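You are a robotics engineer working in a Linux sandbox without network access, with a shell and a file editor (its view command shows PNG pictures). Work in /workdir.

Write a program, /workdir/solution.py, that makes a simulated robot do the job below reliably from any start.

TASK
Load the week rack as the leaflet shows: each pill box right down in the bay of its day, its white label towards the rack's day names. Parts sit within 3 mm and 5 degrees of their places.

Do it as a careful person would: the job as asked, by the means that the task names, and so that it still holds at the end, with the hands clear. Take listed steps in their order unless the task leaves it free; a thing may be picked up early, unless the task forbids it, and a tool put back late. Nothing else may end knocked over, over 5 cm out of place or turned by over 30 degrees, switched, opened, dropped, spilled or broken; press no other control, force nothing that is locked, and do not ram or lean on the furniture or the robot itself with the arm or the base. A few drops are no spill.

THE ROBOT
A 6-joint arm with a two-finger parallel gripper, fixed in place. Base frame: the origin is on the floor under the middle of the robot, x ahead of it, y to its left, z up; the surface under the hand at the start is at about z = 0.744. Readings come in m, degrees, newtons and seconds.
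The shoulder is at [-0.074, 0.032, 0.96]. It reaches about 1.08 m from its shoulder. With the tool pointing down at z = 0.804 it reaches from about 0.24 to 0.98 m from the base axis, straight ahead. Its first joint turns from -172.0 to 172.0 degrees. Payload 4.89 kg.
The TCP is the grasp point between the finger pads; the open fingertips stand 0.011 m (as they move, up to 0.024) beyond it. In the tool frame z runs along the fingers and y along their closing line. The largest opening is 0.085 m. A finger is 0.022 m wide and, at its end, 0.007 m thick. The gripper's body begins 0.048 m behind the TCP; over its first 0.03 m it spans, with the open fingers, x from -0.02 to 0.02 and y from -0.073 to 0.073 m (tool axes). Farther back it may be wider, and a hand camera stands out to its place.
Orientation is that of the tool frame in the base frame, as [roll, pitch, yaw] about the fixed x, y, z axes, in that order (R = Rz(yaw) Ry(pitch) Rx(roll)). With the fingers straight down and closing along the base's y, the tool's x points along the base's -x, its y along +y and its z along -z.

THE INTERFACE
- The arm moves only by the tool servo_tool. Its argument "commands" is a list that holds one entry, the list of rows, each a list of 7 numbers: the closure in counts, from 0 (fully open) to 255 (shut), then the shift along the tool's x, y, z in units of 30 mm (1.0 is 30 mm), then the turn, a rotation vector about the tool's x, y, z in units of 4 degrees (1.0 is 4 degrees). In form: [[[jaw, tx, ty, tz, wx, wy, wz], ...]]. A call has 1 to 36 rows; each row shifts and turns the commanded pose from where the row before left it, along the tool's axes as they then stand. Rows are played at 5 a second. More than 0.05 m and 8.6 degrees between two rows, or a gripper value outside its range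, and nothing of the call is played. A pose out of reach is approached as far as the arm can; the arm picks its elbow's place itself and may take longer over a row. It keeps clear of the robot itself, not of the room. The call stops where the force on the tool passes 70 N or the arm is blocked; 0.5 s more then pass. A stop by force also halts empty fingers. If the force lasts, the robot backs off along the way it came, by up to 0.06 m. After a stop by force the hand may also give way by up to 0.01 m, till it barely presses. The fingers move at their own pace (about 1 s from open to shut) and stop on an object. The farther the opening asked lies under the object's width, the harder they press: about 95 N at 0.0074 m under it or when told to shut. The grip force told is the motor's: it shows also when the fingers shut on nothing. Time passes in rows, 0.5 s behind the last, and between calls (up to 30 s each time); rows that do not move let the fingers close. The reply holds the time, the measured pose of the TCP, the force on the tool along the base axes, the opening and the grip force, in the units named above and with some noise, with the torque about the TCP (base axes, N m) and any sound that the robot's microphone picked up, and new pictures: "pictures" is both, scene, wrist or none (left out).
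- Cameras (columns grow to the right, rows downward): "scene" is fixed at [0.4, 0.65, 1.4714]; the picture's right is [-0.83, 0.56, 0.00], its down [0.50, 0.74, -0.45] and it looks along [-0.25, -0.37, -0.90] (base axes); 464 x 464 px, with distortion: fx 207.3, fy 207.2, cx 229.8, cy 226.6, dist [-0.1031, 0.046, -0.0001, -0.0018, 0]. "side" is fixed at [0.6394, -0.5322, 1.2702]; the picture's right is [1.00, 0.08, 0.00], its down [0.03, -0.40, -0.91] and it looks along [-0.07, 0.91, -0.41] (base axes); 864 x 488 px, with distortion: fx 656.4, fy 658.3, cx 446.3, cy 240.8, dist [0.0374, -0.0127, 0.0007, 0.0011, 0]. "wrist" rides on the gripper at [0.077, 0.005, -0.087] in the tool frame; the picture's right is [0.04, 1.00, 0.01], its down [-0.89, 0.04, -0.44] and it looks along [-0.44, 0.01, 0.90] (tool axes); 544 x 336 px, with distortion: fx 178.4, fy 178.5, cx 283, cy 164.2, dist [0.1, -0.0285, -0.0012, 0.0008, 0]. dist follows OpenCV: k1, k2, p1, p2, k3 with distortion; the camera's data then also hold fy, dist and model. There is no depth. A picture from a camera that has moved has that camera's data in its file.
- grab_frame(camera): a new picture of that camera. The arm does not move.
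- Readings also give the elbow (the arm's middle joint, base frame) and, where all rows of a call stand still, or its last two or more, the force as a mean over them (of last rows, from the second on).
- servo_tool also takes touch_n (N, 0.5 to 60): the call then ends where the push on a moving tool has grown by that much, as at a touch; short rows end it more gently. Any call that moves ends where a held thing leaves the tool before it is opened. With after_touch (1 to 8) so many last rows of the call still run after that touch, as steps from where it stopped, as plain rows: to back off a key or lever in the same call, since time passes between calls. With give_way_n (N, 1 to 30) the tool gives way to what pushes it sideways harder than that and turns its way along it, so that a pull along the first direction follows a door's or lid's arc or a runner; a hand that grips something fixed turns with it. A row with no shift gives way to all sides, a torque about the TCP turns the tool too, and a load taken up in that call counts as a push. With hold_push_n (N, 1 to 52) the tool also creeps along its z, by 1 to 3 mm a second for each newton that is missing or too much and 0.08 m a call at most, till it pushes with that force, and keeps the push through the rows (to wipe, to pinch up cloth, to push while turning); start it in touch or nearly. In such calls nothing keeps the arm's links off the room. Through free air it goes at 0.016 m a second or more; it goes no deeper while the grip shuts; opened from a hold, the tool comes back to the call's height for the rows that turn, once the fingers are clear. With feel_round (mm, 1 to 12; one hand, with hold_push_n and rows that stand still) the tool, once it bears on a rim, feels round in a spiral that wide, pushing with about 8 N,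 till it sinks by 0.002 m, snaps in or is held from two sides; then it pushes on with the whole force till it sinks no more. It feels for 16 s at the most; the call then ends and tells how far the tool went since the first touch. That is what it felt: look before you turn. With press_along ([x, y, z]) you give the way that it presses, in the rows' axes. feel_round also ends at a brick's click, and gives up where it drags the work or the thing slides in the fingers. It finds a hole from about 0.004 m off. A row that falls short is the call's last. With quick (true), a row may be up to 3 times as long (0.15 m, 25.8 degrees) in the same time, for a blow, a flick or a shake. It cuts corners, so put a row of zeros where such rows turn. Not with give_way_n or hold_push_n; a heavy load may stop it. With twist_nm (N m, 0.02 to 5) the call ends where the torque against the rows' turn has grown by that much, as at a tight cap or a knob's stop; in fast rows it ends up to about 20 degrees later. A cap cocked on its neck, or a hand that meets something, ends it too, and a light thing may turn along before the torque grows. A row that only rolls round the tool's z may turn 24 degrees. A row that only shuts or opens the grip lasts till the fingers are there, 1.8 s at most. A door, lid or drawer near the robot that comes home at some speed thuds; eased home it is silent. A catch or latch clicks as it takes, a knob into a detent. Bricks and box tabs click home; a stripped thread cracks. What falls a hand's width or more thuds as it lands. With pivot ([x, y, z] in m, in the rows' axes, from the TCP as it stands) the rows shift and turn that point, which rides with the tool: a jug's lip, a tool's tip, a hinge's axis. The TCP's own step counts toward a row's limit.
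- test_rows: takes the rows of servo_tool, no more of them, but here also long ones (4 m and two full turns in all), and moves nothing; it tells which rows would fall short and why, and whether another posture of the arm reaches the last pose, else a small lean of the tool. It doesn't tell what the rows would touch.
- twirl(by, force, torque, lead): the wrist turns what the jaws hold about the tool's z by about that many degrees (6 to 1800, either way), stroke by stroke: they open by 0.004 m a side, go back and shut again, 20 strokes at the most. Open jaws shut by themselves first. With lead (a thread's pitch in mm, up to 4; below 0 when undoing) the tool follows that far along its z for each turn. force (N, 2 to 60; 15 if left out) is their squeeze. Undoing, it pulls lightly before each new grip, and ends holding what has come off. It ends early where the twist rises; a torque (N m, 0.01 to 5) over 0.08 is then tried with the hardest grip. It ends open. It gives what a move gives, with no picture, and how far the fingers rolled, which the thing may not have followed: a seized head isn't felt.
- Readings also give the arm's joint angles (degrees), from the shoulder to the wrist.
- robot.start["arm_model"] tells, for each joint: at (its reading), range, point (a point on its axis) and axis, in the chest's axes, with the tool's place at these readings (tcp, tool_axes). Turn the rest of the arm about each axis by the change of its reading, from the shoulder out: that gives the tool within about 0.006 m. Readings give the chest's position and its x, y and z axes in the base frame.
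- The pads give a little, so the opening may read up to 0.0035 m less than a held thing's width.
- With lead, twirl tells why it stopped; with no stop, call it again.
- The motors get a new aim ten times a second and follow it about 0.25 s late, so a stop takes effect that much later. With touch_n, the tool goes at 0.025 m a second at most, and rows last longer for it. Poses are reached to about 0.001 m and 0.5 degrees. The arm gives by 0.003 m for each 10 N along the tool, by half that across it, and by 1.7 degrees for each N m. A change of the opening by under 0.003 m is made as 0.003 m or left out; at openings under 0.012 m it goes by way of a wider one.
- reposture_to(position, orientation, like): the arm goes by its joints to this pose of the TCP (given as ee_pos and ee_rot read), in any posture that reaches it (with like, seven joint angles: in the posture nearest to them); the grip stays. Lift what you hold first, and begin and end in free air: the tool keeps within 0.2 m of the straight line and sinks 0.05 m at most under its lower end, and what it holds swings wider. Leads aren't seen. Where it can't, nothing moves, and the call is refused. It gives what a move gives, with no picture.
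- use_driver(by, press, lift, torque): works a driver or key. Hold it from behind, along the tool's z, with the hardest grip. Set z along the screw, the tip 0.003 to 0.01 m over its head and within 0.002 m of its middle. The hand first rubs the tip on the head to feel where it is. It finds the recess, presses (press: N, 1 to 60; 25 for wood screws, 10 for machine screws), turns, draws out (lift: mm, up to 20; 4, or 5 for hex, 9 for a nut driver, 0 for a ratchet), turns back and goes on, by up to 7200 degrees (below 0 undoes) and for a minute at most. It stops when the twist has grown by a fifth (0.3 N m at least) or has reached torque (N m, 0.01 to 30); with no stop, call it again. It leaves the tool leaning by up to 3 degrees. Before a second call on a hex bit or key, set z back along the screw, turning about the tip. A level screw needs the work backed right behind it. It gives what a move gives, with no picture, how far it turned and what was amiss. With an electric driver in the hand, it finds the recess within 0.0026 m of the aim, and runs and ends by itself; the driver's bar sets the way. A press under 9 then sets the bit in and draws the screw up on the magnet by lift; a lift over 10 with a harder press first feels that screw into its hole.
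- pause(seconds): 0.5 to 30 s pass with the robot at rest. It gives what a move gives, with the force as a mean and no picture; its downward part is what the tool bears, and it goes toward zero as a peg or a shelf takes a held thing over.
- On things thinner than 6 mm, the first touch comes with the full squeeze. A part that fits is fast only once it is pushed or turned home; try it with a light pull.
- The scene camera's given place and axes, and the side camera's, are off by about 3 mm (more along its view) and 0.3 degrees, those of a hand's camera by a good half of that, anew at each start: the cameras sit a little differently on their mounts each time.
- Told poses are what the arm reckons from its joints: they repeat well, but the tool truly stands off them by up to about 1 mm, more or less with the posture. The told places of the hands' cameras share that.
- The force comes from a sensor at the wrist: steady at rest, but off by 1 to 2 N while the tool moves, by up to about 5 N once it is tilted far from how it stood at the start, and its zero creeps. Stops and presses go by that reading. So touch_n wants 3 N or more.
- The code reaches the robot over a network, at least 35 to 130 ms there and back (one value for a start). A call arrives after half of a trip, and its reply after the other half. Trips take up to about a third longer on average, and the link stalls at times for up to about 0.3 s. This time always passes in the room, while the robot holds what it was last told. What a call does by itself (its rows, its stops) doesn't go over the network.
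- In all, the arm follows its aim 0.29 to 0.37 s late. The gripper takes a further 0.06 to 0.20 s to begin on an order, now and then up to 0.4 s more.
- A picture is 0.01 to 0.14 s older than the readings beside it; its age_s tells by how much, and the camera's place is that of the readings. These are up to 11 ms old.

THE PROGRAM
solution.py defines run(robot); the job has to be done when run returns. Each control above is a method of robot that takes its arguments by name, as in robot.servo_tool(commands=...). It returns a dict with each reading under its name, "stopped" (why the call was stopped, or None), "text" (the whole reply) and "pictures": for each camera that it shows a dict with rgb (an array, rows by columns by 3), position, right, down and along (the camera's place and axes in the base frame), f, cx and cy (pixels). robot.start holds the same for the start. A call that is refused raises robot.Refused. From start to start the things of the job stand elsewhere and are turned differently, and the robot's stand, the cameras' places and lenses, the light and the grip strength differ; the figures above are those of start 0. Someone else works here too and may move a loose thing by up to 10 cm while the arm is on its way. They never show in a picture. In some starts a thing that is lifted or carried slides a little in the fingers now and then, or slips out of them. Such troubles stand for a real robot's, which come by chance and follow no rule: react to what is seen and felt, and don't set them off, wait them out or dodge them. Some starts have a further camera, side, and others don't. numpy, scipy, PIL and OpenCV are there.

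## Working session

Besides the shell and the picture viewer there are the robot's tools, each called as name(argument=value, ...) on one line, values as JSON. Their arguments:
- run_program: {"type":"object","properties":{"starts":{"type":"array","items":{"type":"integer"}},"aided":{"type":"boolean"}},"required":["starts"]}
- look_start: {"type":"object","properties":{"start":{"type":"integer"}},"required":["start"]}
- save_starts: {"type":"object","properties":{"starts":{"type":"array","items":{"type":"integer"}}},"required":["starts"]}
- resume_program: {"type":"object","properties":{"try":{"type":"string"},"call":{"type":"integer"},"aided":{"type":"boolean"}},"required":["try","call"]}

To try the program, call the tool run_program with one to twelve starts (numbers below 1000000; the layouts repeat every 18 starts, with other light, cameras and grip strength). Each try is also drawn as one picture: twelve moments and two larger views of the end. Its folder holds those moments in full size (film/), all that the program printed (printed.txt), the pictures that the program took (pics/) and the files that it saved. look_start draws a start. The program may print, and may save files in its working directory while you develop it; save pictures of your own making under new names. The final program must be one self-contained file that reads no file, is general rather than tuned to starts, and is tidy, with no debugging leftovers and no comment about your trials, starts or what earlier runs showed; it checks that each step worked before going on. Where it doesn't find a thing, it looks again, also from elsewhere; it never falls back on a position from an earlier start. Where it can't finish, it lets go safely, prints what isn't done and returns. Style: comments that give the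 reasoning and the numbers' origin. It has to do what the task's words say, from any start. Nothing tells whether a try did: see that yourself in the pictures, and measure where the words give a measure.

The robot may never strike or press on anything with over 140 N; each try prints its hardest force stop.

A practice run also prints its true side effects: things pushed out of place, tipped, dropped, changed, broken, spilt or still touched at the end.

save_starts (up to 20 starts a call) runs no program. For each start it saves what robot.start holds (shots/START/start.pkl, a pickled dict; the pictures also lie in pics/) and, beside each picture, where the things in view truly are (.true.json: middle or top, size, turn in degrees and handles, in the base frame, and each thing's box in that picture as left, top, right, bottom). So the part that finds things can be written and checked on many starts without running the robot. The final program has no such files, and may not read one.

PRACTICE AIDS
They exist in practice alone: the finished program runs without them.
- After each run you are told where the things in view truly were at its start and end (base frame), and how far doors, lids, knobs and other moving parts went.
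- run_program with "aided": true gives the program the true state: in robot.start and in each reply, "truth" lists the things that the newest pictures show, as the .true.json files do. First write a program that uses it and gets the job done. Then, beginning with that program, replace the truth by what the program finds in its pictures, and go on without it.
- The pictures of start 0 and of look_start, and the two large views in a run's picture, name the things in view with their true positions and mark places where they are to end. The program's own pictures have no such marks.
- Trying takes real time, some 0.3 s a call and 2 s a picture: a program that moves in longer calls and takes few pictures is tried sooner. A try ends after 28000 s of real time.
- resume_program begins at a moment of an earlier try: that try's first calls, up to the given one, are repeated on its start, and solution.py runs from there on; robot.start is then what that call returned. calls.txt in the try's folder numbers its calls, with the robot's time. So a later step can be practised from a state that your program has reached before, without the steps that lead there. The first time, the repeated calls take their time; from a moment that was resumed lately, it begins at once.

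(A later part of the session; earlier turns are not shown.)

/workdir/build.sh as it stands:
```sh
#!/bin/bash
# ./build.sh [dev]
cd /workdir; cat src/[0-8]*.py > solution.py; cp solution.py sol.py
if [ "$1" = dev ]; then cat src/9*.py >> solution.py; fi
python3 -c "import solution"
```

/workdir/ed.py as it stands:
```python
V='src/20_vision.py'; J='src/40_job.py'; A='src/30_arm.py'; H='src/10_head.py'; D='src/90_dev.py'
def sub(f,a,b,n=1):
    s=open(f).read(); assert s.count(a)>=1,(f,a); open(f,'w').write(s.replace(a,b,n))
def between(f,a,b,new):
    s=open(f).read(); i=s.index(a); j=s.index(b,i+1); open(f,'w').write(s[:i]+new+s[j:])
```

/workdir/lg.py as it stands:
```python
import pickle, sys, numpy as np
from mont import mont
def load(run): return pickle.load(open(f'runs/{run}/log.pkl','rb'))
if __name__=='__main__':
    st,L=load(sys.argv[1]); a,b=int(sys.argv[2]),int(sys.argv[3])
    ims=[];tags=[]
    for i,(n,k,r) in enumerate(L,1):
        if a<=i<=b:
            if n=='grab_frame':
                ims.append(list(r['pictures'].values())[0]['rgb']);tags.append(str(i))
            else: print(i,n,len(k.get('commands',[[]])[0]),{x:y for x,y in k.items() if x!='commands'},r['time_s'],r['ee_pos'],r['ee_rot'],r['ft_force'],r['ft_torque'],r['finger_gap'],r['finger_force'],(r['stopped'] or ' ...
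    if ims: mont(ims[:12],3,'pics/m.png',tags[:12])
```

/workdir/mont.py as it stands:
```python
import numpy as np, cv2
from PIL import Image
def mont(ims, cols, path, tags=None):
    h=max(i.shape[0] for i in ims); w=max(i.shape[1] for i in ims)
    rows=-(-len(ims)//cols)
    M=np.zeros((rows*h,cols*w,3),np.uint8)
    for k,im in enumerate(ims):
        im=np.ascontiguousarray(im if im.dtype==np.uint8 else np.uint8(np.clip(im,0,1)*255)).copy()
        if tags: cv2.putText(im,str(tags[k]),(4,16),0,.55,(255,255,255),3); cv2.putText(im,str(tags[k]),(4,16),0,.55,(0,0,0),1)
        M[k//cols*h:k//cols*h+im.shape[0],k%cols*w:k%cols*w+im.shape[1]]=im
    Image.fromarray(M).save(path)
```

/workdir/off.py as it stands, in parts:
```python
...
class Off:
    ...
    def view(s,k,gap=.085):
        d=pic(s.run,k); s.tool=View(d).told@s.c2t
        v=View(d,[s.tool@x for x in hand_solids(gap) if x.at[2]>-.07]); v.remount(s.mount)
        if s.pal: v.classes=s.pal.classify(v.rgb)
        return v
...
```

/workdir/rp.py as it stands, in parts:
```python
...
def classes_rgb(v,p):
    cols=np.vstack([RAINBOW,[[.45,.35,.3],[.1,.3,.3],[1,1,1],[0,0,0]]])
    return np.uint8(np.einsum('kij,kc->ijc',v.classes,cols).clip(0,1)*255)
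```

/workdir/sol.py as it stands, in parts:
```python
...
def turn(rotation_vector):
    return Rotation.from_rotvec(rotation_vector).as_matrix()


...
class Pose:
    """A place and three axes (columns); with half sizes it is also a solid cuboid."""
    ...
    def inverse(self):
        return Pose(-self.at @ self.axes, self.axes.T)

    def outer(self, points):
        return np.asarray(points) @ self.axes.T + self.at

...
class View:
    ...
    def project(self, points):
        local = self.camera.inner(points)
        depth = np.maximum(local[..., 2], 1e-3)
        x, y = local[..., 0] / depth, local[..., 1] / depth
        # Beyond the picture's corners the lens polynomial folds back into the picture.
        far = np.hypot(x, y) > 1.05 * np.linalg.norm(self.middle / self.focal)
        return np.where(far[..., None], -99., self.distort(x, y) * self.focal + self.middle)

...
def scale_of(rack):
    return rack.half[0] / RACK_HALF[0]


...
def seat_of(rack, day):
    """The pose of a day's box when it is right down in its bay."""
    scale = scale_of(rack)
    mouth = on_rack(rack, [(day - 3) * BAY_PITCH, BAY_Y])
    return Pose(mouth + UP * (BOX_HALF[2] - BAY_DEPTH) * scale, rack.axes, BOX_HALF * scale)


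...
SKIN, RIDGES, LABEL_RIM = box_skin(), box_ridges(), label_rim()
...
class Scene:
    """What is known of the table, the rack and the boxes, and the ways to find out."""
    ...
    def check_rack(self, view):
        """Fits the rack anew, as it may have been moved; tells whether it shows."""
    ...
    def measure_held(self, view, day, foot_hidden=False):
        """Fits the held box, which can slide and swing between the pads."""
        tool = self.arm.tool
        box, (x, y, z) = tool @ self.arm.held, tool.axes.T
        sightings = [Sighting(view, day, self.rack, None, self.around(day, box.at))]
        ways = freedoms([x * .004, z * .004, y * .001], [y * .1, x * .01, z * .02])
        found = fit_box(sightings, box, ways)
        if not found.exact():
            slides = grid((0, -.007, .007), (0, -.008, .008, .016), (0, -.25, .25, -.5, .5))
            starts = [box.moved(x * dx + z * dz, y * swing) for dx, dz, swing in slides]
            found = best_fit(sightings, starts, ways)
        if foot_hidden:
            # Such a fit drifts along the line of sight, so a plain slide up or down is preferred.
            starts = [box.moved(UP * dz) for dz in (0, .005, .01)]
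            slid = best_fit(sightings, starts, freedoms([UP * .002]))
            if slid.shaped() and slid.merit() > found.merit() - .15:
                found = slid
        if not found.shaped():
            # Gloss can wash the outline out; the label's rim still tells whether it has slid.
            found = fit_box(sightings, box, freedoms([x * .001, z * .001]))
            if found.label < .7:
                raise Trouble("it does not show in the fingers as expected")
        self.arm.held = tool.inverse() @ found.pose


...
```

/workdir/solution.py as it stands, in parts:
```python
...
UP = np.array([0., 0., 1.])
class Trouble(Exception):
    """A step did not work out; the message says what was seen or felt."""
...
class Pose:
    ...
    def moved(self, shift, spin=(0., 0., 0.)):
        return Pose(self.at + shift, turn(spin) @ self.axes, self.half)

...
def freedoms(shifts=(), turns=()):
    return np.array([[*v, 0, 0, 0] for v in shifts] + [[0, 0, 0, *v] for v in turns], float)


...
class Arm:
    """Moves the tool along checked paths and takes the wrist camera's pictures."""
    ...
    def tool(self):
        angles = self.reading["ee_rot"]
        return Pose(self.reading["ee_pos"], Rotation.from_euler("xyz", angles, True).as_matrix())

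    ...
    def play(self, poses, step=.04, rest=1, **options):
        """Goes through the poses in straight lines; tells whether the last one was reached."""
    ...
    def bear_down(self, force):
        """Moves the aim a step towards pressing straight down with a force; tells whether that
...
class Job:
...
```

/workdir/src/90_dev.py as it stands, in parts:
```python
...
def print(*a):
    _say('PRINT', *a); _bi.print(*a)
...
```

```bash
cd /workdir && python3 - <<'EOF'
from ed import *
sub(J,'freedoms([x * .001, z * .001])','freedoms(np.eye(3) * .001)')
EOF
./build.sh; cp solution.py final_v3.py; awk 'length>100' solution.py; python3 -m pyflakes solution.py 2>&1 | head; diff final_v2.py solution.py
```

```text
python3.13: No module named pyflakes
24c24
< ORANGE = DAYS.index("Tuesday")
---
> ORANGE, YELLOW = DAYS.index("Tuesday"), DAYS.index("Wednesday")
178,181c178,179
<         seen = tint(cv2.GaussianBlur(rgb, (0, 0), .6), self.white)
<         misfits = []
<         for known in tint(self.colours[:TABLE], self.white):
<             # Gloss and shade change the saturation far more than the hue.
---
>         def misfit(known):
>             """Gloss and shade change the saturation far more than the hue."""
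183,186c181,186
<             misfits.append((off.real / (.22 * abs(known))) ** 2 + (off.imag / .055) ** 2)
<         misfits.append(np.abs(seen - tint(self.colours[TABLE], self.white)) ** 2 / .06 ** 2)
<         misfits.append(np.abs(seen) ** 2 / .06 ** 2)
<         misfits = np.array(misfits)
---
>             return (off.real / (.22 * abs(known))) ** 2 + (off.imag / .055) ** 2
> 
>         seen = tint(cv2.GaussianBlur(rgb, (0, 0), .6), self.white)
>         known = tint(self.colours, self.white)
>         misfits = np.array([*map(misfit, known[:TABLE]),
>                             *(np.abs(seen - pale) ** 2 / .06 ** 2 for pale in (known[TABLE], 0))])
188,190c188,194
<         orange = self.colours[ORANGE]
<         yellower = np.degrees(np.angle(seen / tint(orange, self.white)))
<         misfits[ORANGE] += np.maximum(50 * (.55 - rgb.max(-1) / orange.max()) + 1.6 * yellower, 0)
---
>         dim = 50 * (.55 - rgb.max(-1) / self.colours[ORANGE].max())
>         yellower = np.degrees(np.angle(seen / known[ORANGE]))
>         misfits[ORANGE] += np.maximum(dim + 1.6 * yellower, 0)
>         # Strong light cuts off the red of the yellow name, which then reads too green for the
>         # box's shaded sides. Those are a little more vivid than the orange, 16 degrees from it.
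>         shaded = misfit(known[ORANGE] * 1.15 * np.exp(1j * np.radians(16))) + np.maximum(dim, 0)
>         misfits[YELLOW] = np.minimum(misfits[YELLOW], shaded)
1274c1278,1281
<             raise Trouble("it does not show in the fingers as expected")
---
>             # Gloss can wash the outline out; the label's rim still tells whether it has slid.
>             found = fit_box(sightings, box, freedoms(np.eye(3) * .001))
>             if found.label < .7:
>                 raise Trouble("it does not show in the fingers as expected")
1449c1456
<     STAGES = 10         # for each box; one that has fallen over needs up to four
---
>     STAGES = 16         # for each box; each fall costs up to four
1556,1557c1563,1565
<         # On the rim a weak grip slides down the box, so the tool's height alone does not tell.
<         scene.measure_held(scene.look(), day, foot_hidden=True)
---
>         # On the rim a weak grip slides down the box, which only the camera can tell.
>         with contextlib.suppress(Trouble):
>             scene.measure_held(scene.look(), day, foot_hidden=True)
1634c1642
<         arm = self.arm
---
>         arm, scene = self.arm, self.scene
1640c1648,1649
<             if arm.held is not None:
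---
>             # A box whose foot is in a bay stays there, or it would take the rack along.
>             if arm.held is not None and scene.rack.distance(arm.bulk(arm.tool)).min() > -.001:
1642c1651
<                 self.scene.travel(self.above(tool))
---
>                 scene.travel(self.above(tool))
1645c1654
<                 self.lower(arm.aim.moved(UP * (self.scene.table.z - arm.bulk(arm.aim)[:, 2].min())))
---
>                 self.lower(arm.aim.moved(UP * (scene.table.z - arm.bulk(arm.aim)[:, 2].min())))
1647c1656
<         self.scene.forget(day)
---
>         scene.forget(day)
```

run_program(starts=[123,124,125,126,127,128,129,130,131,132,133,134])

```text
start 123: the program ran to its end; ended at 377 s after 199 calls; force stops 0; side effects: none; picture: runs/026_start123/film.png
truly, at the start (base frame, m): week rack middle [0.507, 0.517, 0.762], turned -53.0 degrees; monday pill box middle [0.743, 0.359, 0.781], turned 137.0 degrees; tuesday pill box middle [0.662, 0.281, 0.781], turned -95.0 degrees; wednesday pill box middle [0.346, 0.659, 0.781], turned 178.0 degrees; thursday pill box middle [0.263, 0.7, 0.781], turned -110.0 degrees; friday pill box middle [0.373, 0.724, 0.781], turned 179.0 degrees; saturday pill box middle [0.688, 0.392, 0.781], turned 163.0 degrees; sunday pill box middle [0.345, 0.925, 0.776], turned -124.0 degrees; chemist tray middle [0.7, 0.348, 0.753], turned -52.0 degrees
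truly, at the end (base frame, m): week rack middle [0.508, 0.517, 0.762], turned -53.0 degrees; monday pill box middle [0.465, 0.597, 0.785], turned -53.0 degrees; tuesday pill box middle [0.483, 0.573, 0.785], turned -52.0 degrees; wednesday pill box middle [0.501, 0.549, 0.785], turned -53.0 degrees; thursday pill box middle [0.519, 0.525, 0.785], turned -53.0 degrees; friday pill box middle [0.537, 0.501, 0.784], turned -53.0 degrees; saturday pill box middle [0.555, 0.477, 0.785], turned -53.0 degrees; sunday pill box middle [0.573, 0.453, 0.785], turned -53.0 degrees; chemist tray middle [0.7, 0.348, 0.753], turned -52.0 degrees; pill box tray middle [0.305, 0.712, 0.753], turned -32.0 degrees; pill rack leaflet middle [0.732, 0.697, 0.879], turned -45.0 degrees
All seven boxes are right down in their bays.

start 124: the program ran to its end; ended at 492 s after 247 calls; force stops 0; side effects: none; picture: runs/026_start124/film.png
truly, at the start (base frame, m): week rack middle [0.353, 0.753, 0.756], turned -113.0 degrees; monday pill box middle [0.199, 0.923, 0.775], turned 78.0 degrees; tuesday pill box middle [0.646, 0.512, 0.775], turned -33.0 degrees; wednesday pill box middle [0.182, 0.859, 0.775], turned -171.0 degrees; thursday pill box middle [0.593, 0.651, 0.77], turned -55.0 degrees; friday pill box middle [0.127, 0.993, 0.775], turned 58.0 degrees; saturday pill box middle [0.046, 0.876, 0.775], turned 28.0 degrees; sunday pill box middle [0.758, 0.476, 0.775], turned -172.0 degrees
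truly, at the end (base frame, m): week rack middle [0.353, 0.752, 0.756], turned -113.0 degrees; monday pill box middle [0.4, 0.83, 0.779], turned -113.0 degrees; tuesday pill box middle [0.389, 0.803, 0.779], turned -113.0 degrees; wednesday pill box middle [0.377, 0.775, 0.778], turned -112.0 degrees; thursday pill box middle [0.366, 0.747, 0.779], turned -113.0 degrees; friday pill box middle [0.355, 0.72, 0.778], turned -112.0 degrees; saturday pill box middle [0.343, 0.692, 0.778], turned -112.0 degrees; sunday pill box middle [0.332, 0.665, 0.778], turned -112.0 degrees; pill box tray middle [0.136, 0.917, 0.747], turned -24.0 degrees; pill rack leaflet middle [0.623, 0.895, 0.874], turned -32.0 degrees
All seven boxes are right down in their bays.

start 125: the program ran to its end; ended at 417 s after 220 calls; force stops 0; side effects: none; picture: runs/026_start125/film.png
truly, at the start (base frame, m): week rack middle [0.396, 0.604, 0.755], turned 83.0 degrees; monday pill box middle [0.704, 0.491, 0.774], turned 17.0 degrees; tuesday pill box middle [0.048, 0.794, 0.774], turned 133.0 degrees; wednesday pill box middle [0.296, 0.851, 0.769], turned -53.0 degrees; thursday pill box middle [0.599, 0.487, 0.774], turned -126.0 degrees; friday pill box middle [0.16, 0.794, 0.774], turned 109.0 degrees; saturday pill box middle [0.107, 0.907, 0.774], turned -140.0 degrees; sunday pill box middle [0.64, 0.401, 0.774], turned 161.0 degrees
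truly, at the end (base frame, m): week rack middle [0.394, 0.603, 0.755], turned 83.0 degrees; monday pill box middle [0.371, 0.518, 0.777], turned 83.0 degrees; tuesday pill box middle [0.374, 0.547, 0.777], turned 83.0 degrees; wednesday pill box middle [0.378, 0.576, 0.777], turned 84.0 degrees; thursday pill box middle [0.381, 0.604, 0.777], turned 83.0 degrees; friday pill box middle [0.384, 0.633, 0.777], turned 84.0 degrees; saturday pill box middle [0.388, 0.662, 0.777], turned 83.0 degrees; sunday pill box middle [0.391, 0.691, 0.777], turned 83.0 degrees; chemist tray middle [0.639, 0.459, 0.747], turned -33.0 degrees
All seven boxes are right down in their bays.

start 126: the program ran to its end; ended at 477 s after 233 calls; force stops 0; side effects: none; picture: runs/026_start126/film.png
truly, at the start (base frame, m): week rack middle [0.584, 0.381, 0.76], turned -148.0 degrees; monday pill box middle [0.905, 0.137, 0.774], turned 123.0 degrees; tuesday pill box middle [0.43, 0.716, 0.779], turned -97.0 degrees; wednesday pill box middle [0.492, 0.612, 0.774], turned -49.0 degrees; thursday pill box middle [0.411, 0.62, 0.779], turned -178.0 degrees; friday pill box middle [0.816, 0.264, 0.779], turned 38.0 degrees; saturday pill box middle [0.331, 0.682, 0.779], turned 21.0 degrees; sunday pill box middle [0.704, 0.139, 0.779], turned -96.0 degrees; chemist tray middle [0.733, 0.216, 0.751], turned -37.0 degrees
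truly, at the end (base frame, m): week rack middle [0.584, 0.381, 0.76], turned -148.0 degrees; monday pill box middle [0.67, 0.418, 0.783], turned -148.0 degrees; tuesday pill box middle [0.644, 0.402, 0.783], turned -148.0 degrees; wednesday pill box middle [0.618, 0.385, 0.783], turned -148.0 degrees; thursday pill box middle [0.592, 0.369, 0.783], turned -147.0 degrees; friday pill box middle [0.566, 0.352, 0.783], turned -148.0 degrees; saturday pill box middle [0.54, 0.336, 0.783], turned -148.0 degrees; sunday pill box middle [0.514, 0.319, 0.783], turned -148.0 degrees; chemist tray middle [0.733, 0.216, 0.751], turned -37.0 degrees
Thursday's box: it slipped out of the fingers
All seven boxes are right down in their bays.

start 127: the program ran to its end; ended at 423 s after 200 calls; force stops 0; side effects: none; picture: runs/026_start127/film.png
truly, at the start (base frame, m): week rack middle [0.572, 0.452, 0.761], turned 118.0 degrees; monday pill box middle [0.374, 0.766, 0.78], turned 114.0 degrees; tuesday pill box middle [0.793, 0.248, 0.78], turned 89.0 degrees; wednesday pill box middle [0.469, 0.799, 0.78], turned 80.0 degrees; thursday pill box middle [0.734, 0.286, 0.78], turned 104.0 degrees; friday pill box middle [0.658, 0.214, 0.78], turned 173.0 degrees; saturday pill box middle [0.416, 0.738, 0.78], turned -62.0 degrees; sunday pill box middle [0.343, 0.846, 0.78], turned -27.0 degrees; chemist tray middle [0.724, 0.244, 0.752], turned -62.0 degrees
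truly, at the end (base frame, m): week rack middle [0.572, 0.452, 0.761], turned 118.0 degrees; monday pill box middle [0.602, 0.364, 0.784], turned 118.0 degrees; tuesday pill box middle [0.588, 0.391, 0.784], turned 117.0 degrees; wednesday pill box middle [0.574, 0.418, 0.784], turned 119.0 degrees; thursday pill box middle [0.56, 0.446, 0.784], turned 118.0 degrees; friday pill box middle [0.545, 0.473, 0.784], turned 117.0 degrees; saturday pill box middle [0.531, 0.5, 0.784], turned 117.0 degrees; sunday pill box middle [0.517, 0.527, 0.784], turned 117.0 degrees; chemist tray middle [0.724, 0.244, 0.752], turned -62.0 degrees; pill rack leaflet middle [0.777, 0.666, 0.878], turned -61.0 degrees
All seven boxes are right down in their bays.

start 128: the program ran to its end; ended at 406 s after 203 calls; force stops 0; side effects: none; picture: runs/026_start128/film.png
truly, at the start (base frame, m): week rack middle [0.442, 0.505, 0.755], turned -40.0 degrees; monday pill box middle [0.684, 0.284, 0.774], turned 66.0 degrees; tuesday pill box middle [0.334, 0.762, 0.774], turned 30.0 degrees; wednesday pill box middle [0.41, 0.722, 0.769], turned 108.0 degrees; thursday pill box middle [0.625, 0.45, 0.769], turned 82.0 degrees; friday pill box middle [0.341, 0.657, 0.769], turned 110.0 degrees; saturday pill box middle [0.775, 0.346, 0.774], turned 172.0 degrees; sunday pill box middle [0.224, 0.717, 0.774], turned -75.0 degrees; pill box tray middle [0.243, 0.756, 0.746], turned -47.0 degrees
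truly, at the end (base frame, m): week rack middle [0.442, 0.505, 0.755], turned -40.0 degrees; monday pill box middle [0.382, 0.574, 0.778], turned -40.0 degrees; tuesday pill box middle [0.405, 0.555, 0.778], turned -40.0 degrees; wednesday pill box middle [0.428, 0.536, 0.778], turned -39.0 degrees; thursday pill box middle [0.452, 0.516, 0.778], turned -40.0 degrees; friday pill box middle [0.475, 0.497, 0.778], turned -40.0 degrees; saturday pill box middle [0.498, 0.477, 0.778], turned -40.0 degrees; sunday pill box middle [0.522, 0.458, 0.778], turned -40.0 degrees; pill box tray middle [0.243, 0.756, 0.746], turned -47.0 degrees; chemist tray middle [0.737, 0.337, 0.746], turned -58.0 degrees
All seven boxes are right down in their bays.

start 129: the program ran to its end; ended at 403 s after 200 calls; force stops 0; side effects: none; picture: runs/026_start129/film.png
truly, at the start (base frame, m): week rack middle [0.605, 0.498, 0.757], turned -6.0 degrees; monday pill box middle [0.913, 0.127, 0.776], turned 6.0 degrees; tuesday pill box middle [0.514, 0.721, 0.776], turned -113.0 degrees; wednesday pill box middle [0.451, 0.671, 0.776], turned -159.0 degrees; thursday pill box middle [0.441, 0.725, 0.776], turned 91.0 degrees; friday pill box middle [0.846, 0.177, 0.776], turned 75.0 degrees; saturday pill box middle [0.865, 0.046, 0.776], turned -152.0 degrees; sunday pill box middle [0.414, 0.815, 0.771], turned -107.0 degrees; pill box tray middle [0.488, 0.693, 0.748], turned -75.0 degrees
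truly, at the end (base frame, m): week rack middle [0.606, 0.499, 0.757], turned -6.0 degrees; monday pill box middle [0.516, 0.523, 0.78], turned -7.0 degrees; tuesday pill box middle [0.546, 0.52, 0.78], turned -6.0 degrees; wednesday pill box middle [0.577, 0.516, 0.78], turned -6.0 degrees; thursday pill box middle [0.608, 0.513, 0.78], turned -6.0 degrees; friday pill box middle [0.638, 0.51, 0.78], turned -7.0 degrees; saturday pill box middle [0.669, 0.506, 0.78], turned -7.0 degrees; sunday pill box middle [0.699, 0.503, 0.78], turned -6.0 degrees; pill box tray middle [0.488, 0.693, 0.748], turned -75.0 degrees; pill rack leaflet middle [0.885, 0.607, 0.874], turned -64.0 degrees
All seven boxes are right down in their bays.

start 130: the program ran to its end; ended at 416 s after 203 calls; force stops 0; side effects: none; picture: runs/026_start130/film.png
truly, at the start (base frame, m): week rack middle [0.339, 0.719, 0.762], turned -178.0 degrees; monday pill box middle [0.781, 0.457, 0.78], turned 119.0 degrees; tuesday pill box middle [0.669, 0.418, 0.78], turned 172.0 degrees; wednesday pill box middle [0.176, 0.854, 0.78], turned 150.0 degrees; thursday pill box middle [0.515, 0.595, 0.775], turned 24.0 degrees; friday pill box middle [0.087, 0.779, 0.78], turned -31.0 degrees; saturday pill box middle [0.046, 0.824, 0.78], turned 67.0 degrees; sunday pill box middle [0.018, 0.96, 0.775], turned 122.0 degrees
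truly, at the end (base frame, m): week rack middle [0.339, 0.719, 0.762], turned -178.0 degrees; monday pill box middle [0.427, 0.709, 0.784], turned -178.0 degrees; tuesday pill box middle [0.398, 0.708, 0.784], turned -178.0 degrees; wednesday pill box middle [0.369, 0.707, 0.784], turned -178.0 degrees; thursday pill box middle [0.34, 0.706, 0.784], turned -178.0 degrees; friday pill box middle [0.31, 0.705, 0.784], turned -177.0 degrees; saturday pill box middle [0.281, 0.703, 0.784], turned -178.0 degrees; sunday pill box middle [0.252, 0.702, 0.784], turned -178.0 degrees; pill box tray middle [0.089, 0.836, 0.753], turned -39.0 degrees; pill rack leaflet middle [0.48, 0.958, 0.88], turned -31.0 degrees
All seven boxes are right down in their bays.

start 131: the program ran to its end; ended at 564 s after 262 calls; force stops 0; side effects: none; picture: runs/026_start131/film.png
truly, at the start (base frame, m): week rack middle [0.55, 0.608, 0.748], turned -21.0 degrees; monday pill box middle [0.702, 0.334, 0.766], turned -27.0 degrees; tuesday pill box middle [0.272, 0.807, 0.766], turned -21.0 degrees; wednesday pill box middle [0.414, 0.764, 0.761], turned -69.0 degrees; thursday pill box middle [0.668, 0.508, 0.761], turned 143.0 degrees; friday pill box middle [0.307, 0.92, 0.766], turned 135.0 degrees; saturday pill box middle [0.218, 0.859, 0.766], turned 73.0 degrees; sunday pill box middle [0.796, 0.353, 0.766], turned -90.0 degrees; chemist tray middle [0.737, 0.346, 0.738], turned -66.0 degrees
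truly, at the end (base frame, m): week rack middle [0.55, 0.608, 0.748], turned -21.0 degrees; monday pill box middle [0.471, 0.653, 0.77], turned -22.0 degrees; tuesday pill box middle [0.499, 0.643, 0.77], turned -22.0 degrees; wednesday pill box middle [0.527, 0.632, 0.77], turned -22.0 degrees; thursday pill box middle [0.556, 0.621, 0.77], turned -21.0 degrees; friday pill box middle [0.584, 0.61, 0.77], turned -21.0 degrees; saturday pill box middle [0.611, 0.599, 0.77], turned -21.0 degrees; sunday pill box middle [0.64, 0.588, 0.77], turned -21.0 degrees; chemist tray middle [0.737, 0.346, 0.738], turned -66.0 degrees; pill rack leaflet middle [0.739, 0.809, 0.865], turned -47.0 degrees
Friday's box: it slipped out of the fingers
Friday's box: it does not show where it was
All seven boxes are right down in their bays.

start 132: the program ran to its end; ended at 413 s after 215 calls; force stops 0; side effects: none; picture: runs/026_start132/film.png
truly, at the start (base frame, m): week rack middle [0.502, 0.484, 0.748], turned -52.0 degrees; monday pill box middle [0.829, 0.216, 0.762], turned 7.0 degrees; tuesday pill box middle [0.278, 0.877, 0.762], turned 138.0 degrees; wednesday pill box middle [0.348, 0.708, 0.767], turned -10.0 degrees; thursday pill box middle [0.72, 0.308, 0.767], turned -159.0 degrees; friday pill box middle [0.292, 0.651, 0.767], turned 171.0 degrees; saturday pill box middle [0.759, 0.424, 0.767], turned -32.0 degrees; sunday pill box middle [0.33, 0.796, 0.767], turned 31.0 degrees; chemist tray middle [0.732, 0.359, 0.739], turned -38.0 degrees
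truly, at the end (base frame, m): week rack middle [0.502, 0.485, 0.748], turned -52.0 degrees; monday pill box middle [0.458, 0.564, 0.77], turned -52.0 degrees; tuesday pill box middle [0.476, 0.54, 0.77], turned -52.0 degrees; wednesday pill box middle [0.494, 0.517, 0.77], turned -52.0 degrees; thursday pill box middle [0.513, 0.493, 0.77], turned -52.0 degrees; friday pill box middle [0.531, 0.47, 0.77], turned -53.0 degrees; saturday pill box middle [0.549, 0.446, 0.77], turned -52.0 degrees; sunday pill box middle [0.568, 0.423, 0.77], turned -53.0 degrees; chemist tray middle [0.732, 0.359, 0.739], turned -38.0 degrees; pill box tray middle [0.306, 0.717, 0.739], turned -58.0 degrees
Wednesday's box: it slipped out of the fingers
All seven boxes are right down in their bays.

start 133: the program ran to its end; ended at 503 s after 261 calls; force stops 0; side effects: none; picture: runs/026_start133/film.png
truly, at the start (base frame, m): week rack middle [0.44, 0.716, 0.748], turned -128.0 degrees; monday pill box middle [0.875, 0.486, 0.761], turned 44.0 degrees; tuesday pill box middle [0.203, 0.797, 0.766], turned -139.0 degrees; wednesday pill box middle [0.363, 0.813, 0.761], turned -58.0 degrees; thursday pill box middle [0.156, 0.86, 0.766], turned -115.0 degrees; friday pill box middle [0.692, 0.537, 0.766], turned -101.0 degrees; saturday pill box middle [0.671, 0.436, 0.766], turned 8.0 degrees; sunday pill box middle [0.179, 0.961, 0.766], turned -151.0 degrees
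truly, at the end (base frame, m): week rack middle [0.44, 0.716, 0.748], turned -128.0 degrees; monday pill box middle [0.503, 0.776, 0.769], turned -128.0 degrees; tuesday pill box middle [0.486, 0.754, 0.769], turned -128.0 degrees; wednesday pill box middle [0.468, 0.731, 0.769], turned -128.0 degrees; thursday pill box middle [0.45, 0.708, 0.769], turned -128.0 degrees; friday pill box middle [0.432, 0.686, 0.769], turned -128.0 degrees; saturday pill box middle [0.415, 0.663, 0.769], turned -128.0 degrees; sunday pill box middle [0.397, 0.641, 0.769], turned -129.0 degrees; pill rack leaflet middle [0.665, 0.851, 0.866], turned -45.0 degrees; pill box tray middle [0.19, 0.862, 0.739], turned -36.0 degrees; chemist tray middle [0.699, 0.47, 0.739], turned -31.0 degrees
All seven boxes are right down in their bays.

start 134: the program ran to its end; ended at 454 s after 223 calls; force stops 0; side effects: none; picture: runs/026_start134/film.png
truly, at the start (base frame, m): week rack middle [0.451, 0.632, 0.746], turned 9.0 degrees; monday pill box middle [0.297, 0.963, 0.764], turned -121.0 degrees; tuesday pill box middle [0.797, 0.431, 0.764], turned 170.0 degrees; wednesday pill box middle [0.189, 0.874, 0.764], turned 78.0 degrees; thursday pill box middle [0.658, 0.653, 0.759], turned 175.0 degrees; friday pill box middle [0.252, 0.854, 0.764], turned -133.0 degrees; saturday pill box middle [0.757, 0.514, 0.764], turned 44.0 degrees; sunday pill box middle [0.236, 0.973, 0.764], turned 143.0 degrees
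truly, at the end (base frame, m): week rack middle [0.452, 0.632, 0.746], turned 9.0 degrees; monday pill box middle [0.364, 0.632, 0.767], turned 8.0 degrees; tuesday pill box middle [0.393, 0.637, 0.767], turned 9.0 degrees; wednesday pill box middle [0.421, 0.641, 0.767], turned 9.0 degrees; thursday pill box middle [0.45, 0.646, 0.767], turned 9.0 degrees; friday pill box middle [0.478, 0.65, 0.767], turned 9.0 degrees; saturday pill box middle [0.507, 0.655, 0.767], turned 9.0 degrees; sunday pill box middle [0.536, 0.659, 0.767], turned 9.0 degrees
All seven boxes are right down in their bays.
```

```bash
cd /workdir && cp final_v3.py solution.py && cat >> solution.py <<'EOF'


_push, _once = Job.push, set()
def _faulty(self, tool):
    n = len(self.done)
    if self.arm.held is not None and n in (0, 2, 5) and n not in _once:
        _once.add(n)
        raise Trouble("injected")
    return _push(self, tool)
Job.push = _faulty
EOF
```

```text
(no output)
```

run_program(starts=[112,123], aided=true)

```text
start 112: the program ran to its end; ended at 657 s after 315 calls; force stops 1, the hardest at 70 N; side effects: none; picture: runs/027_start112/film.png
truly, at the start (base frame, m): week rack middle [0.339, 0.719, 0.762], turned -178.0 degrees; monday pill box middle [0.781, 0.457, 0.78], turned 119.0 degrees; tuesday pill box middle [0.669, 0.418, 0.78], turned 172.0 degrees; wednesday pill box middle [0.176, 0.854, 0.78], turned 150.0 degrees; thursday pill box middle [0.515, 0.595, 0.775], turned 24.0 degrees; friday pill box middle [0.087, 0.779, 0.78], turned -31.0 degrees; saturday pill box middle [0.046, 0.824, 0.78], turned 67.0 degrees; sunday pill box middle [0.018, 0.96, 0.775], turned 122.0 degrees
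truly, at the end (base frame, m): week rack middle [0.338, 0.719, 0.762], turned -178.0 degrees; monday pill box middle [0.426, 0.709, 0.784], turned -178.0 degrees; tuesday pill box middle [0.396, 0.708, 0.784], turned -178.0 degrees; wednesday pill box middle [0.367, 0.707, 0.784], turned -178.0 degrees; thursday pill box middle [0.338, 0.706, 0.784], turned -177.0 degrees; friday pill box middle [0.309, 0.705, 0.784], turned -177.0 degrees; saturday pill box middle [0.28, 0.704, 0.784], turned -178.0 degrees; sunday pill box middle [0.251, 0.703, 0.784], turned -177.0 degrees; pill box tray middle [0.089, 0.836, 0.753], turned -39.0 degrees; pill rack leaflet middle [0.48, 0.958, 0.88], turned -31.0 degrees
Monday's box: injected
Wednesday's box: injected
Saturday's box: injected
Sunday's box: something heavy comes up with it
All seven boxes are right down in their bays.

start 123: the program ran to its end; ended at 385 s after 205 calls; force stops 0; side effects: none; picture: runs/027_start123/film.png
truly, at the start (base frame, m): week rack middle [0.507, 0.517, 0.762], turned -53.0 degrees; monday pill box middle [0.743, 0.359, 0.781], turned 137.0 degrees; tuesday pill box middle [0.662, 0.281, 0.781], turned -95.0 degrees; wednesday pill box middle [0.346, 0.659, 0.781], turned 178.0 degrees; thursday pill box middle [0.263, 0.7, 0.781], turned -110.0 degrees; friday pill box middle [0.373, 0.724, 0.781], turned 179.0 degrees; saturday pill box middle [0.688, 0.392, 0.781], turned 163.0 degrees; sunday pill box middle [0.345, 0.925, 0.776], turned -124.0 degrees; chemist tray middle [0.7, 0.348, 0.753], turned -52.0 degrees
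truly, at the end (base frame, m): week rack middle [0.508, 0.517, 0.762], turned -53.0 degrees; monday pill box middle [0.465, 0.597, 0.785], turned -53.0 degrees; tuesday pill box middle [0.483, 0.573, 0.784], turned -53.0 degrees; wednesday pill box middle [0.501, 0.549, 0.785], turned -53.0 degrees; thursday pill box middle [0.519, 0.525, 0.785], turned -53.0 degrees; friday pill box middle [0.537, 0.501, 0.785], turned -53.0 degrees; saturday pill box middle [0.555, 0.477, 0.785], turned -53.0 degrees; sunday pill box middle [0.573, 0.453, 0.785], turned -52.0 degrees; chemist tray middle [0.7, 0.348, 0.753], turned -52.0 degrees; pill box tray middle [0.305, 0.712, 0.753], turned -32.0 degrees; pill rack leaflet middle [0.732, 0.697, 0.879], turned -45.0 degrees
Monday's box: injected
Wednesday's box: injected
Saturday's box: injected
All seven boxes are right down in their bays.
```

View /workdir/runs/026_start131/film.png

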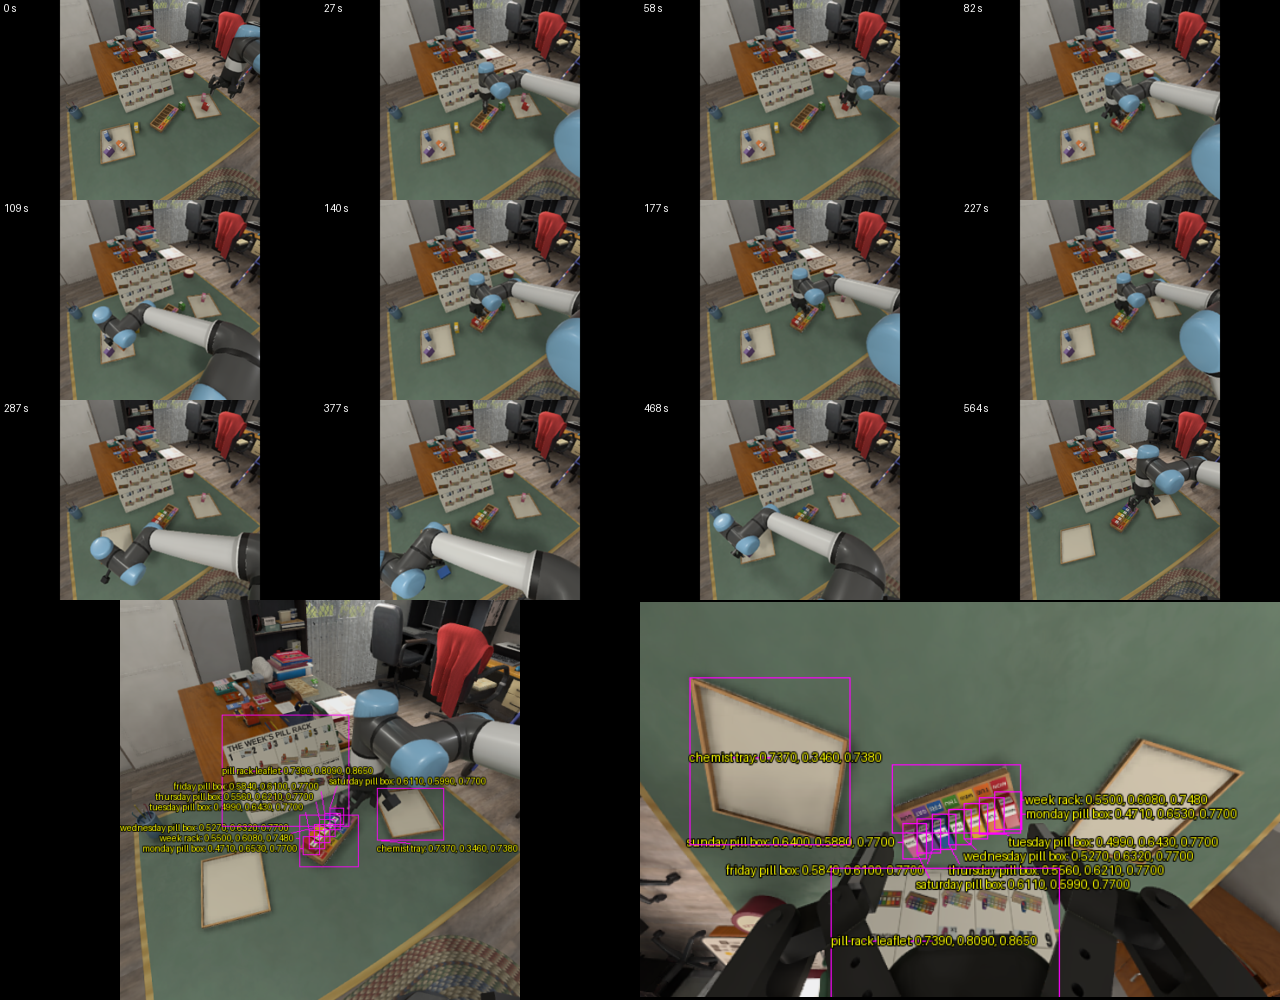

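```bash
cd /workdir && ./build.sh && md5sum solution.py final_v3.py && tail -n 75 runs/027_start112/calls.txt | awk '{printf "%s:%s%s ", $1,$2,($4=="grab_frame"?"G":"")}'; echo; ls runs/027_start112/pics | grep wrist.png | tail -22 | tr '\n' ' '; cat runs/025_start112/solution.py; cat montrun.py
```

```text
17114b48984d97a529c340b793816a54  solution.py
17114b48984d97a529c340b793816a54  final_v3.py
241:501.5G 242:503.2 243:504.8 244:506.4 245:508.4 246:508.6G 247:510.3 248:512.5 249:515.9 250:517.5 251:519.1 252:520.8 253:522.4 254:524.0 255:525.5 256:526.7 257:527.9 258:529.1 259:531.0 260:533.4 261:540.9 262:541.0G 263:543.8 264:546.2 265:548.2 266:550.1 267:551.9 268:553.5 269:555.1 270:556.8 271:558.2 272:562.2 273:562.4G 274:564.9 275:565.1G 276:569.2 277:569.3G 278:577.6 279:582.2 280:582.4G 281:590.7 282:590.8G 283:598.8 284:598.9G 285:601.3 286:603.7 287:605.8 288:607.6 289:609.5 290:609.6G 291:611.4 292:614.3 293:614.4G 294:615.5 295:617.8 296:617.9G 297:619.9 298:621.7 299:623.4 300:625.0 301:625.1G 302:626.9 303:629.1 304:632.8 305:634.4 306:636.0 307:637.7 308:639.1 309:640.5 310:641.8 311:643.8 312:646.2 313:650.2 314:650.3G 315:656.7 
246_wrist.png 249_wrist.png 252_wrist.png 254_wrist.png 257_wrist.png 270_wrist.png 276_wrist.png 279_wrist.png 282_wrist.png 288_wrist.png 305_wrist.png 317_wrist.png 319_wrist.png 321_wrist.png 324_wrist.png 326_wrist.png 329_wrist.png 335_wrist.png 338_wrist.png 341_wrist.png 346_wrist.png 360_wrist.png def run(robot):
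    print(robot.start['ee_pos'], robot.start['ft_force'], robot.start['stopped'])
import glob,cv2,numpy as np,sys
fs=[f for f in sorted(glob.glob(f'runs/{sys.argv[1]}/pics/*_wrist.png')) if int(sys.argv[2])<=int(f.split('/')[-1][:3])<=int(sys.argv[3])]
ims=[]
for f in fs[:24]:
    im=cv2.resize(cv2.imread(f),(400,247),interpolation=cv2.INTER_AREA); cv2.putText(im,f.split('/')[-1][:3],(3,16),0,.6,(0,255,255),2); ims.append(im)
while len(ims)%4: ims.append(ims[0]*0)
cv2.imwrite('pics/m.png',np.vstack([np.hstack(ims[i:i+4]) for i in range(0,len(ims),4)]))
```

```bash
cd /workdir && python3 montrun.py 027_start112 305 338; grep -c grab runs/027_start112/calls.txt; ls runs/027_start112/pics/*wrist.png | wc -l; grep -v "servo_tool$\|grab_frame$" runs/027_start112/calls.txt | head; cat runs/027_start112/pics/305_wrist.json | head -c 900; ls runs/027_start112
```

```text
70
71
{"position": [0.1696, 0.6936, 0.9465], "right": [-0.0907, 0.9941, -0.0587], "down": [0.8663, 0.1078, 0.4878], "along": [0.4913, -0.0066, -0.871], "f": 125.3, "cx": 272.6, "cy": 174.1, "fy": 125.0, "dist": [0.0958, -0.008, -0.0001, 0.0017, 0], "model": "radial", "age_s": 0.098}calls.txt
film
film.png
pics
printed.txt
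solution.py
```

View /workdir/pics/m.png

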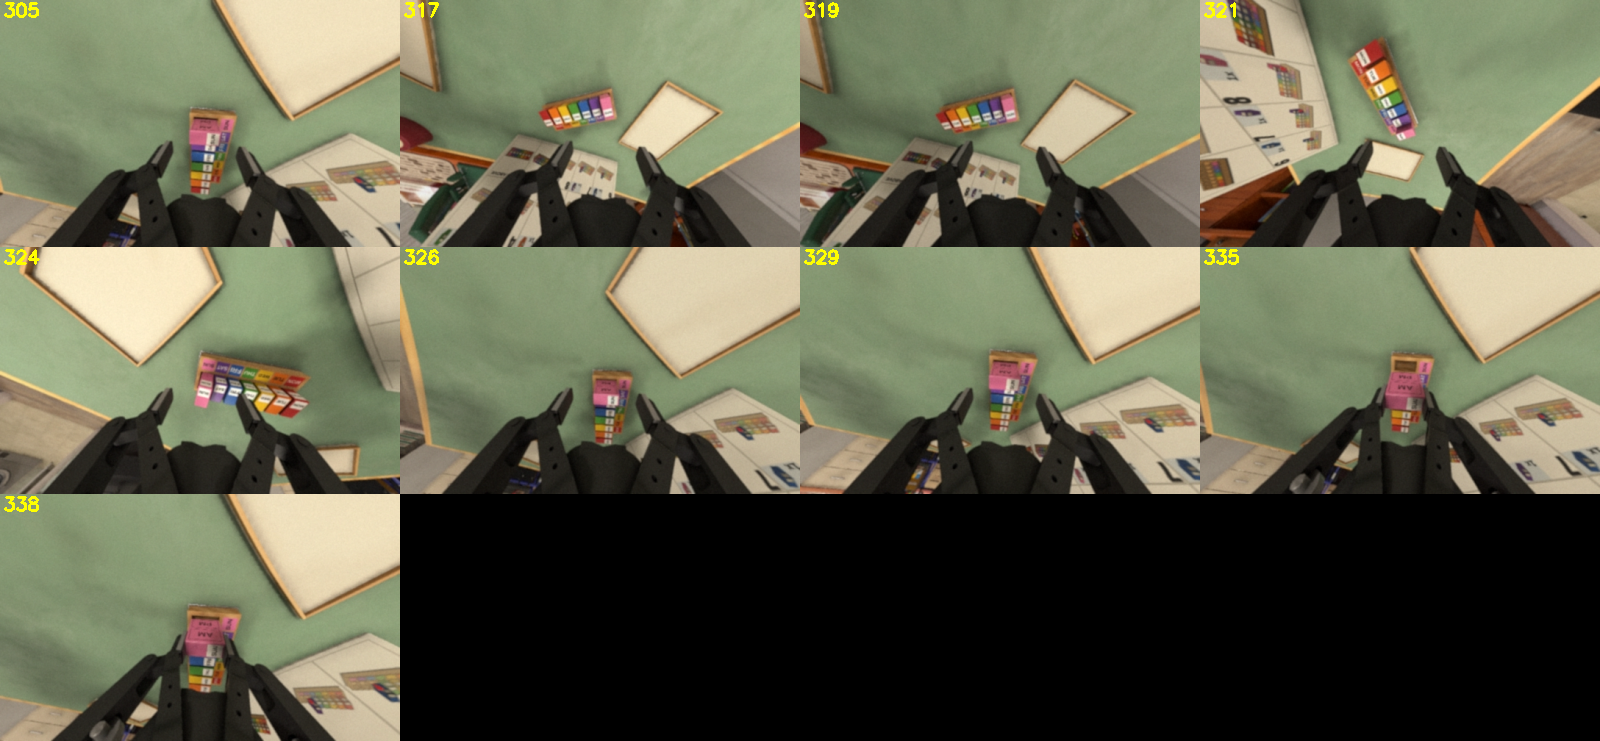

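```bash
cd /workdir && cp final_v3.py solution.py && cat >> solution.py <<'EOF'


def run(robot):
    arm = Arm.__new__(Arm); arm.robot, arm.reading = robot, robot.start
    arm.aim, arm.opening, arm.held, arm.held_width = arm.tool, 0., None, 0.
    def say(tag, look=False):
        r = arm.reading
        print(tag, r['ee_pos'], r['ft_force'], r['ft_torque'], (r['stopped'] or '')[:60], np.round(arm.aim.at, 4))
        if look:
            for t in robot.grab_frame(camera='wrist')['truth']:
                if t['name'].startswith(('sunday', 'week')): print('   ', t['name'], t['centre'], t['yaw'], t['tilt'])
    say('start', True)
    arm.play([arm.tool.moved(UP * (.822 - arm.tool.at[2]))], step=.003, touch_n=20.); say('push', True)
    for i in range(8):
        arm.bear_down(61.); say(i, i in (1, 3, 7))
EOF
```

```text
(no output)
```

resume_program(try="027_start112", call=248, aided=true)

```text
start 112: the program ran to its end; ended at 528 s after 14 calls; force stops 1, the hardest at 70 N; side effects: pr sunday is still touched; picture: runs/028_start112/film.png
truly, at the start (base frame, m): week rack middle [0.339, 0.719, 0.762], turned -178.0 degrees; monday pill box middle [0.781, 0.457, 0.78], turned 119.0 degrees; tuesday pill box middle [0.669, 0.418, 0.78], turned 172.0 degrees; wednesday pill box middle [0.176, 0.854, 0.78], turned 150.0 degrees; thursday pill box middle [0.515, 0.595, 0.775], turned 24.0 degrees; friday pill box middle [0.087, 0.779, 0.78], turned -31.0 degrees; saturday pill box middle [0.046, 0.824, 0.78], turned 67.0 degrees; sunday pill box middle [0.018, 0.96, 0.775], turned 122.0 degrees
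truly, at the end (base frame, m): week rack middle [0.338, 0.719, 0.762], turned -178.0 degrees; monday pill box middle [0.426, 0.71, 0.784], turned -178.0 degrees; tuesday pill box middle [0.397, 0.708, 0.784], turned -178.0 degrees; wednesday pill box middle [0.368, 0.707, 0.784], turned -177.0 degrees; thursday pill box middle [0.339, 0.706, 0.784], turned -177.0 degrees; friday pill box middle [0.31, 0.705, 0.784], turned -177.0 degrees; saturday pill box middle [0.28, 0.704, 0.784], turned -178.0 degrees; sunday pill box middle [0.253, 0.703, 0.805], turned -176.0 degrees; pill box tray middle [0.089, 0.836, 0.753], turned -39.0 degrees; pill rack leaflet middle [0.48, 0.958, 0.88], turned -31.0 degrees
start [0.2525, 0.7022, 0.8823] [-0.5, -0.2, -1.4] [0.05, -0.08, -0.01]  [0.2525 0.7022 0.8823]
    week rack [0.338, 0.719, 0.762] -178.0 0
    sunday pill box [0.251, 0.702, 0.804] -178.0 7
push [0.2533, 0.7025, 0.8584] [-1.4, -1.2, 1.8] [0.09, -0.21, 0.02] stopped in row 14: the force on the tool changed by as much  [0.2533 0.7025 0.8584]
    week rack [0.338, 0.719, 0.762] -178.0 0
    sunday pill box [0.252, 0.703, 0.804] -178.0 7
0 [0.2532, 0.7025, 0.8581] [-0.4, -2.6, 19.3] [0.0, -0.36, 0.01]  [0.253  0.7023 0.8484]
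1 [0.2536, 0.7031, 0.8566] [0.7, -5.5, 35.3] [0.12, -0.45, 0.0]  [0.2529 0.7017 0.8384]
    week rack [0.338, 0.719, 0.762] -178.0 0
    sunday pill box [0.252, 0.702, 0.803] -177.0 6
2 [0.2541, 0.7028, 0.8558] [1.0, -5.8, 46.5] [0.1, -0.34, -0.02]  [0.2531 0.7006 0.8307]
3 [0.2535, 0.7042, 0.8558] [-1.2, -0.7, 5.6] [0.08, -0.13, 0.01] stopped in row 1: the force on the tool passed its limit at  [0.2535 0.7042 0.8558]
    week rack [0.338, 0.719, 0.762] -178.0 0
    sunday pill box [0.252, 0.702, 0.802] -176.0 5
4 [0.2542, 0.7048, 0.8567] [0.4, -1.2, 20.3] [-0.13, -0.37, 0.01]  [0.2533 0.7041 0.8458]
5 [0.2554, 0.705, 0.8577] [-1.0, -5.7, 44.7] [-0.08, -0.44, 0.0]  [0.2533 0.7038 0.8358]
6 [0.255, 0.7049, 0.8576] [-1.8, -4.5, 53.0] [0.06, -0.54, -0.01]  [0.2531 0.7027 0.8309]
7 [0.255, 0.7046, 0.8577] [-2.8, -3.0, 58.4] [0.01, -0.55, 0.0]  [0.2528 0.7018 0.8285]
    week rack [0.338, 0.719, 0.762] -178.0 0
    sunday pill box [0.253, 0.703, 0.805] -176.0 4
```

```bash
cd /workdir && cp solution.py probe_press.py && cp final_v3.py solution.py
```

```text
(no output)
```

```bash
cd /workdir && ls shots/112 2>/dev/null; cat > t_112.py <<'EOF'
from off import *
import off
from mont import mont
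from lg import load
np.set_printoptions(precision=3,suppress=True)
import os
if not os.path.exists('shots/112/start.pkl'):
    os.makedirs('shots/112',exist_ok=True); pickle.dump(load('023_start112')[0],open('shots/112/start.pkl','wb'))
o=Off('027_start112',112)
class FA: pass
arm=FA(); S=Scene(arm); S.rack=o.rack; S.table=FA(); S.table.z=o.rack.at[2]-o.rack.half[2]
S.boxes={d:seat_of(o.rack,d) for d in range(6)}
arm.held=None; A=[];B=[]
for k,fh in ((276,False),(279,True),(282,True),(335,False),(338,True)):
    v=o.view(k,.047); arm.tool=o.tool
    if not fh: arm.held=Pose([0,0,.024],turn([np.pi,0,0]),S.box_half)
    S.measure_held(v,6,fh); S.check_rack(v); b=arm.tool@arm.held; e=seat_of(S.rack,6).inverse()@b
    print(k,'tool',Rotation.from_matrix(o.tool.axes).as_euler('xyz',True),'held',arm.held.at*1000,Rotation.from_matrix(arm.held.axes).as_euler('xyz',True),'seat',e.at*1000,Rotation.from_matrix(e.axes).as_euler('xyz',True))
    c=np.int32(v.project(b.at))
    for L,im in ((A,np.uint8(v.rgb*255)),(B,classes_rgb(v,0))):
        im=cv2.resize(im,None,fx=3,fy=3,interpolation=cv2.INTER_CUBIC)
        if L is B:
            for p in v.project(b.outer(RIDGES[0]*scale_of(S.rack))): cv2.circle(im,tuple(np.int32(p*3+1.5)),1,(0,0,255),-1)
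        L.append(im[3*c[1]-150:3*c[1]+120,3*c[0]-130:3*c[0]+130])
mont(A+B,5,'pics/m.png')
EOF
python3 t_112.py
```

```text
276 tool [-179.563   17.867    1.872] held [ 1.938  0.515 25.516] [-179.995   22.878   -0.174] seat [ 2.729  0.862 71.121] [  0.476  -5.011 179.635]
279 tool [-179.712   17.378    2.331] held [ 7.616  0.38  32.498] [-179.999   38.185   -0.128] seat [-1.593  0.509 20.061] [   0.336  -20.807 -179.895]
282 tool [-179.591   16.966    1.947] held [ 3.944 -0.166 34.234] [-179.89    44.925   -0.277] seat [ 1.921 -0.937 10.409] [  0.645 -27.96  179.774]
335 tool [ 179.494    0.305 -177.726] held [ 2.602  0.339 24.056] [-179.477    0.847    0.694] seat [ 1.373  0.09  74.706] [ 0.013 -0.548 -0.151]
338 tool [ 179.212    0.896 -177.731] held [ 2.59   0.35  23.296] [-179.477    0.847    0.694] seat [ 0.116  0.275 31.048] [-0.275  0.039 -0.067]
```

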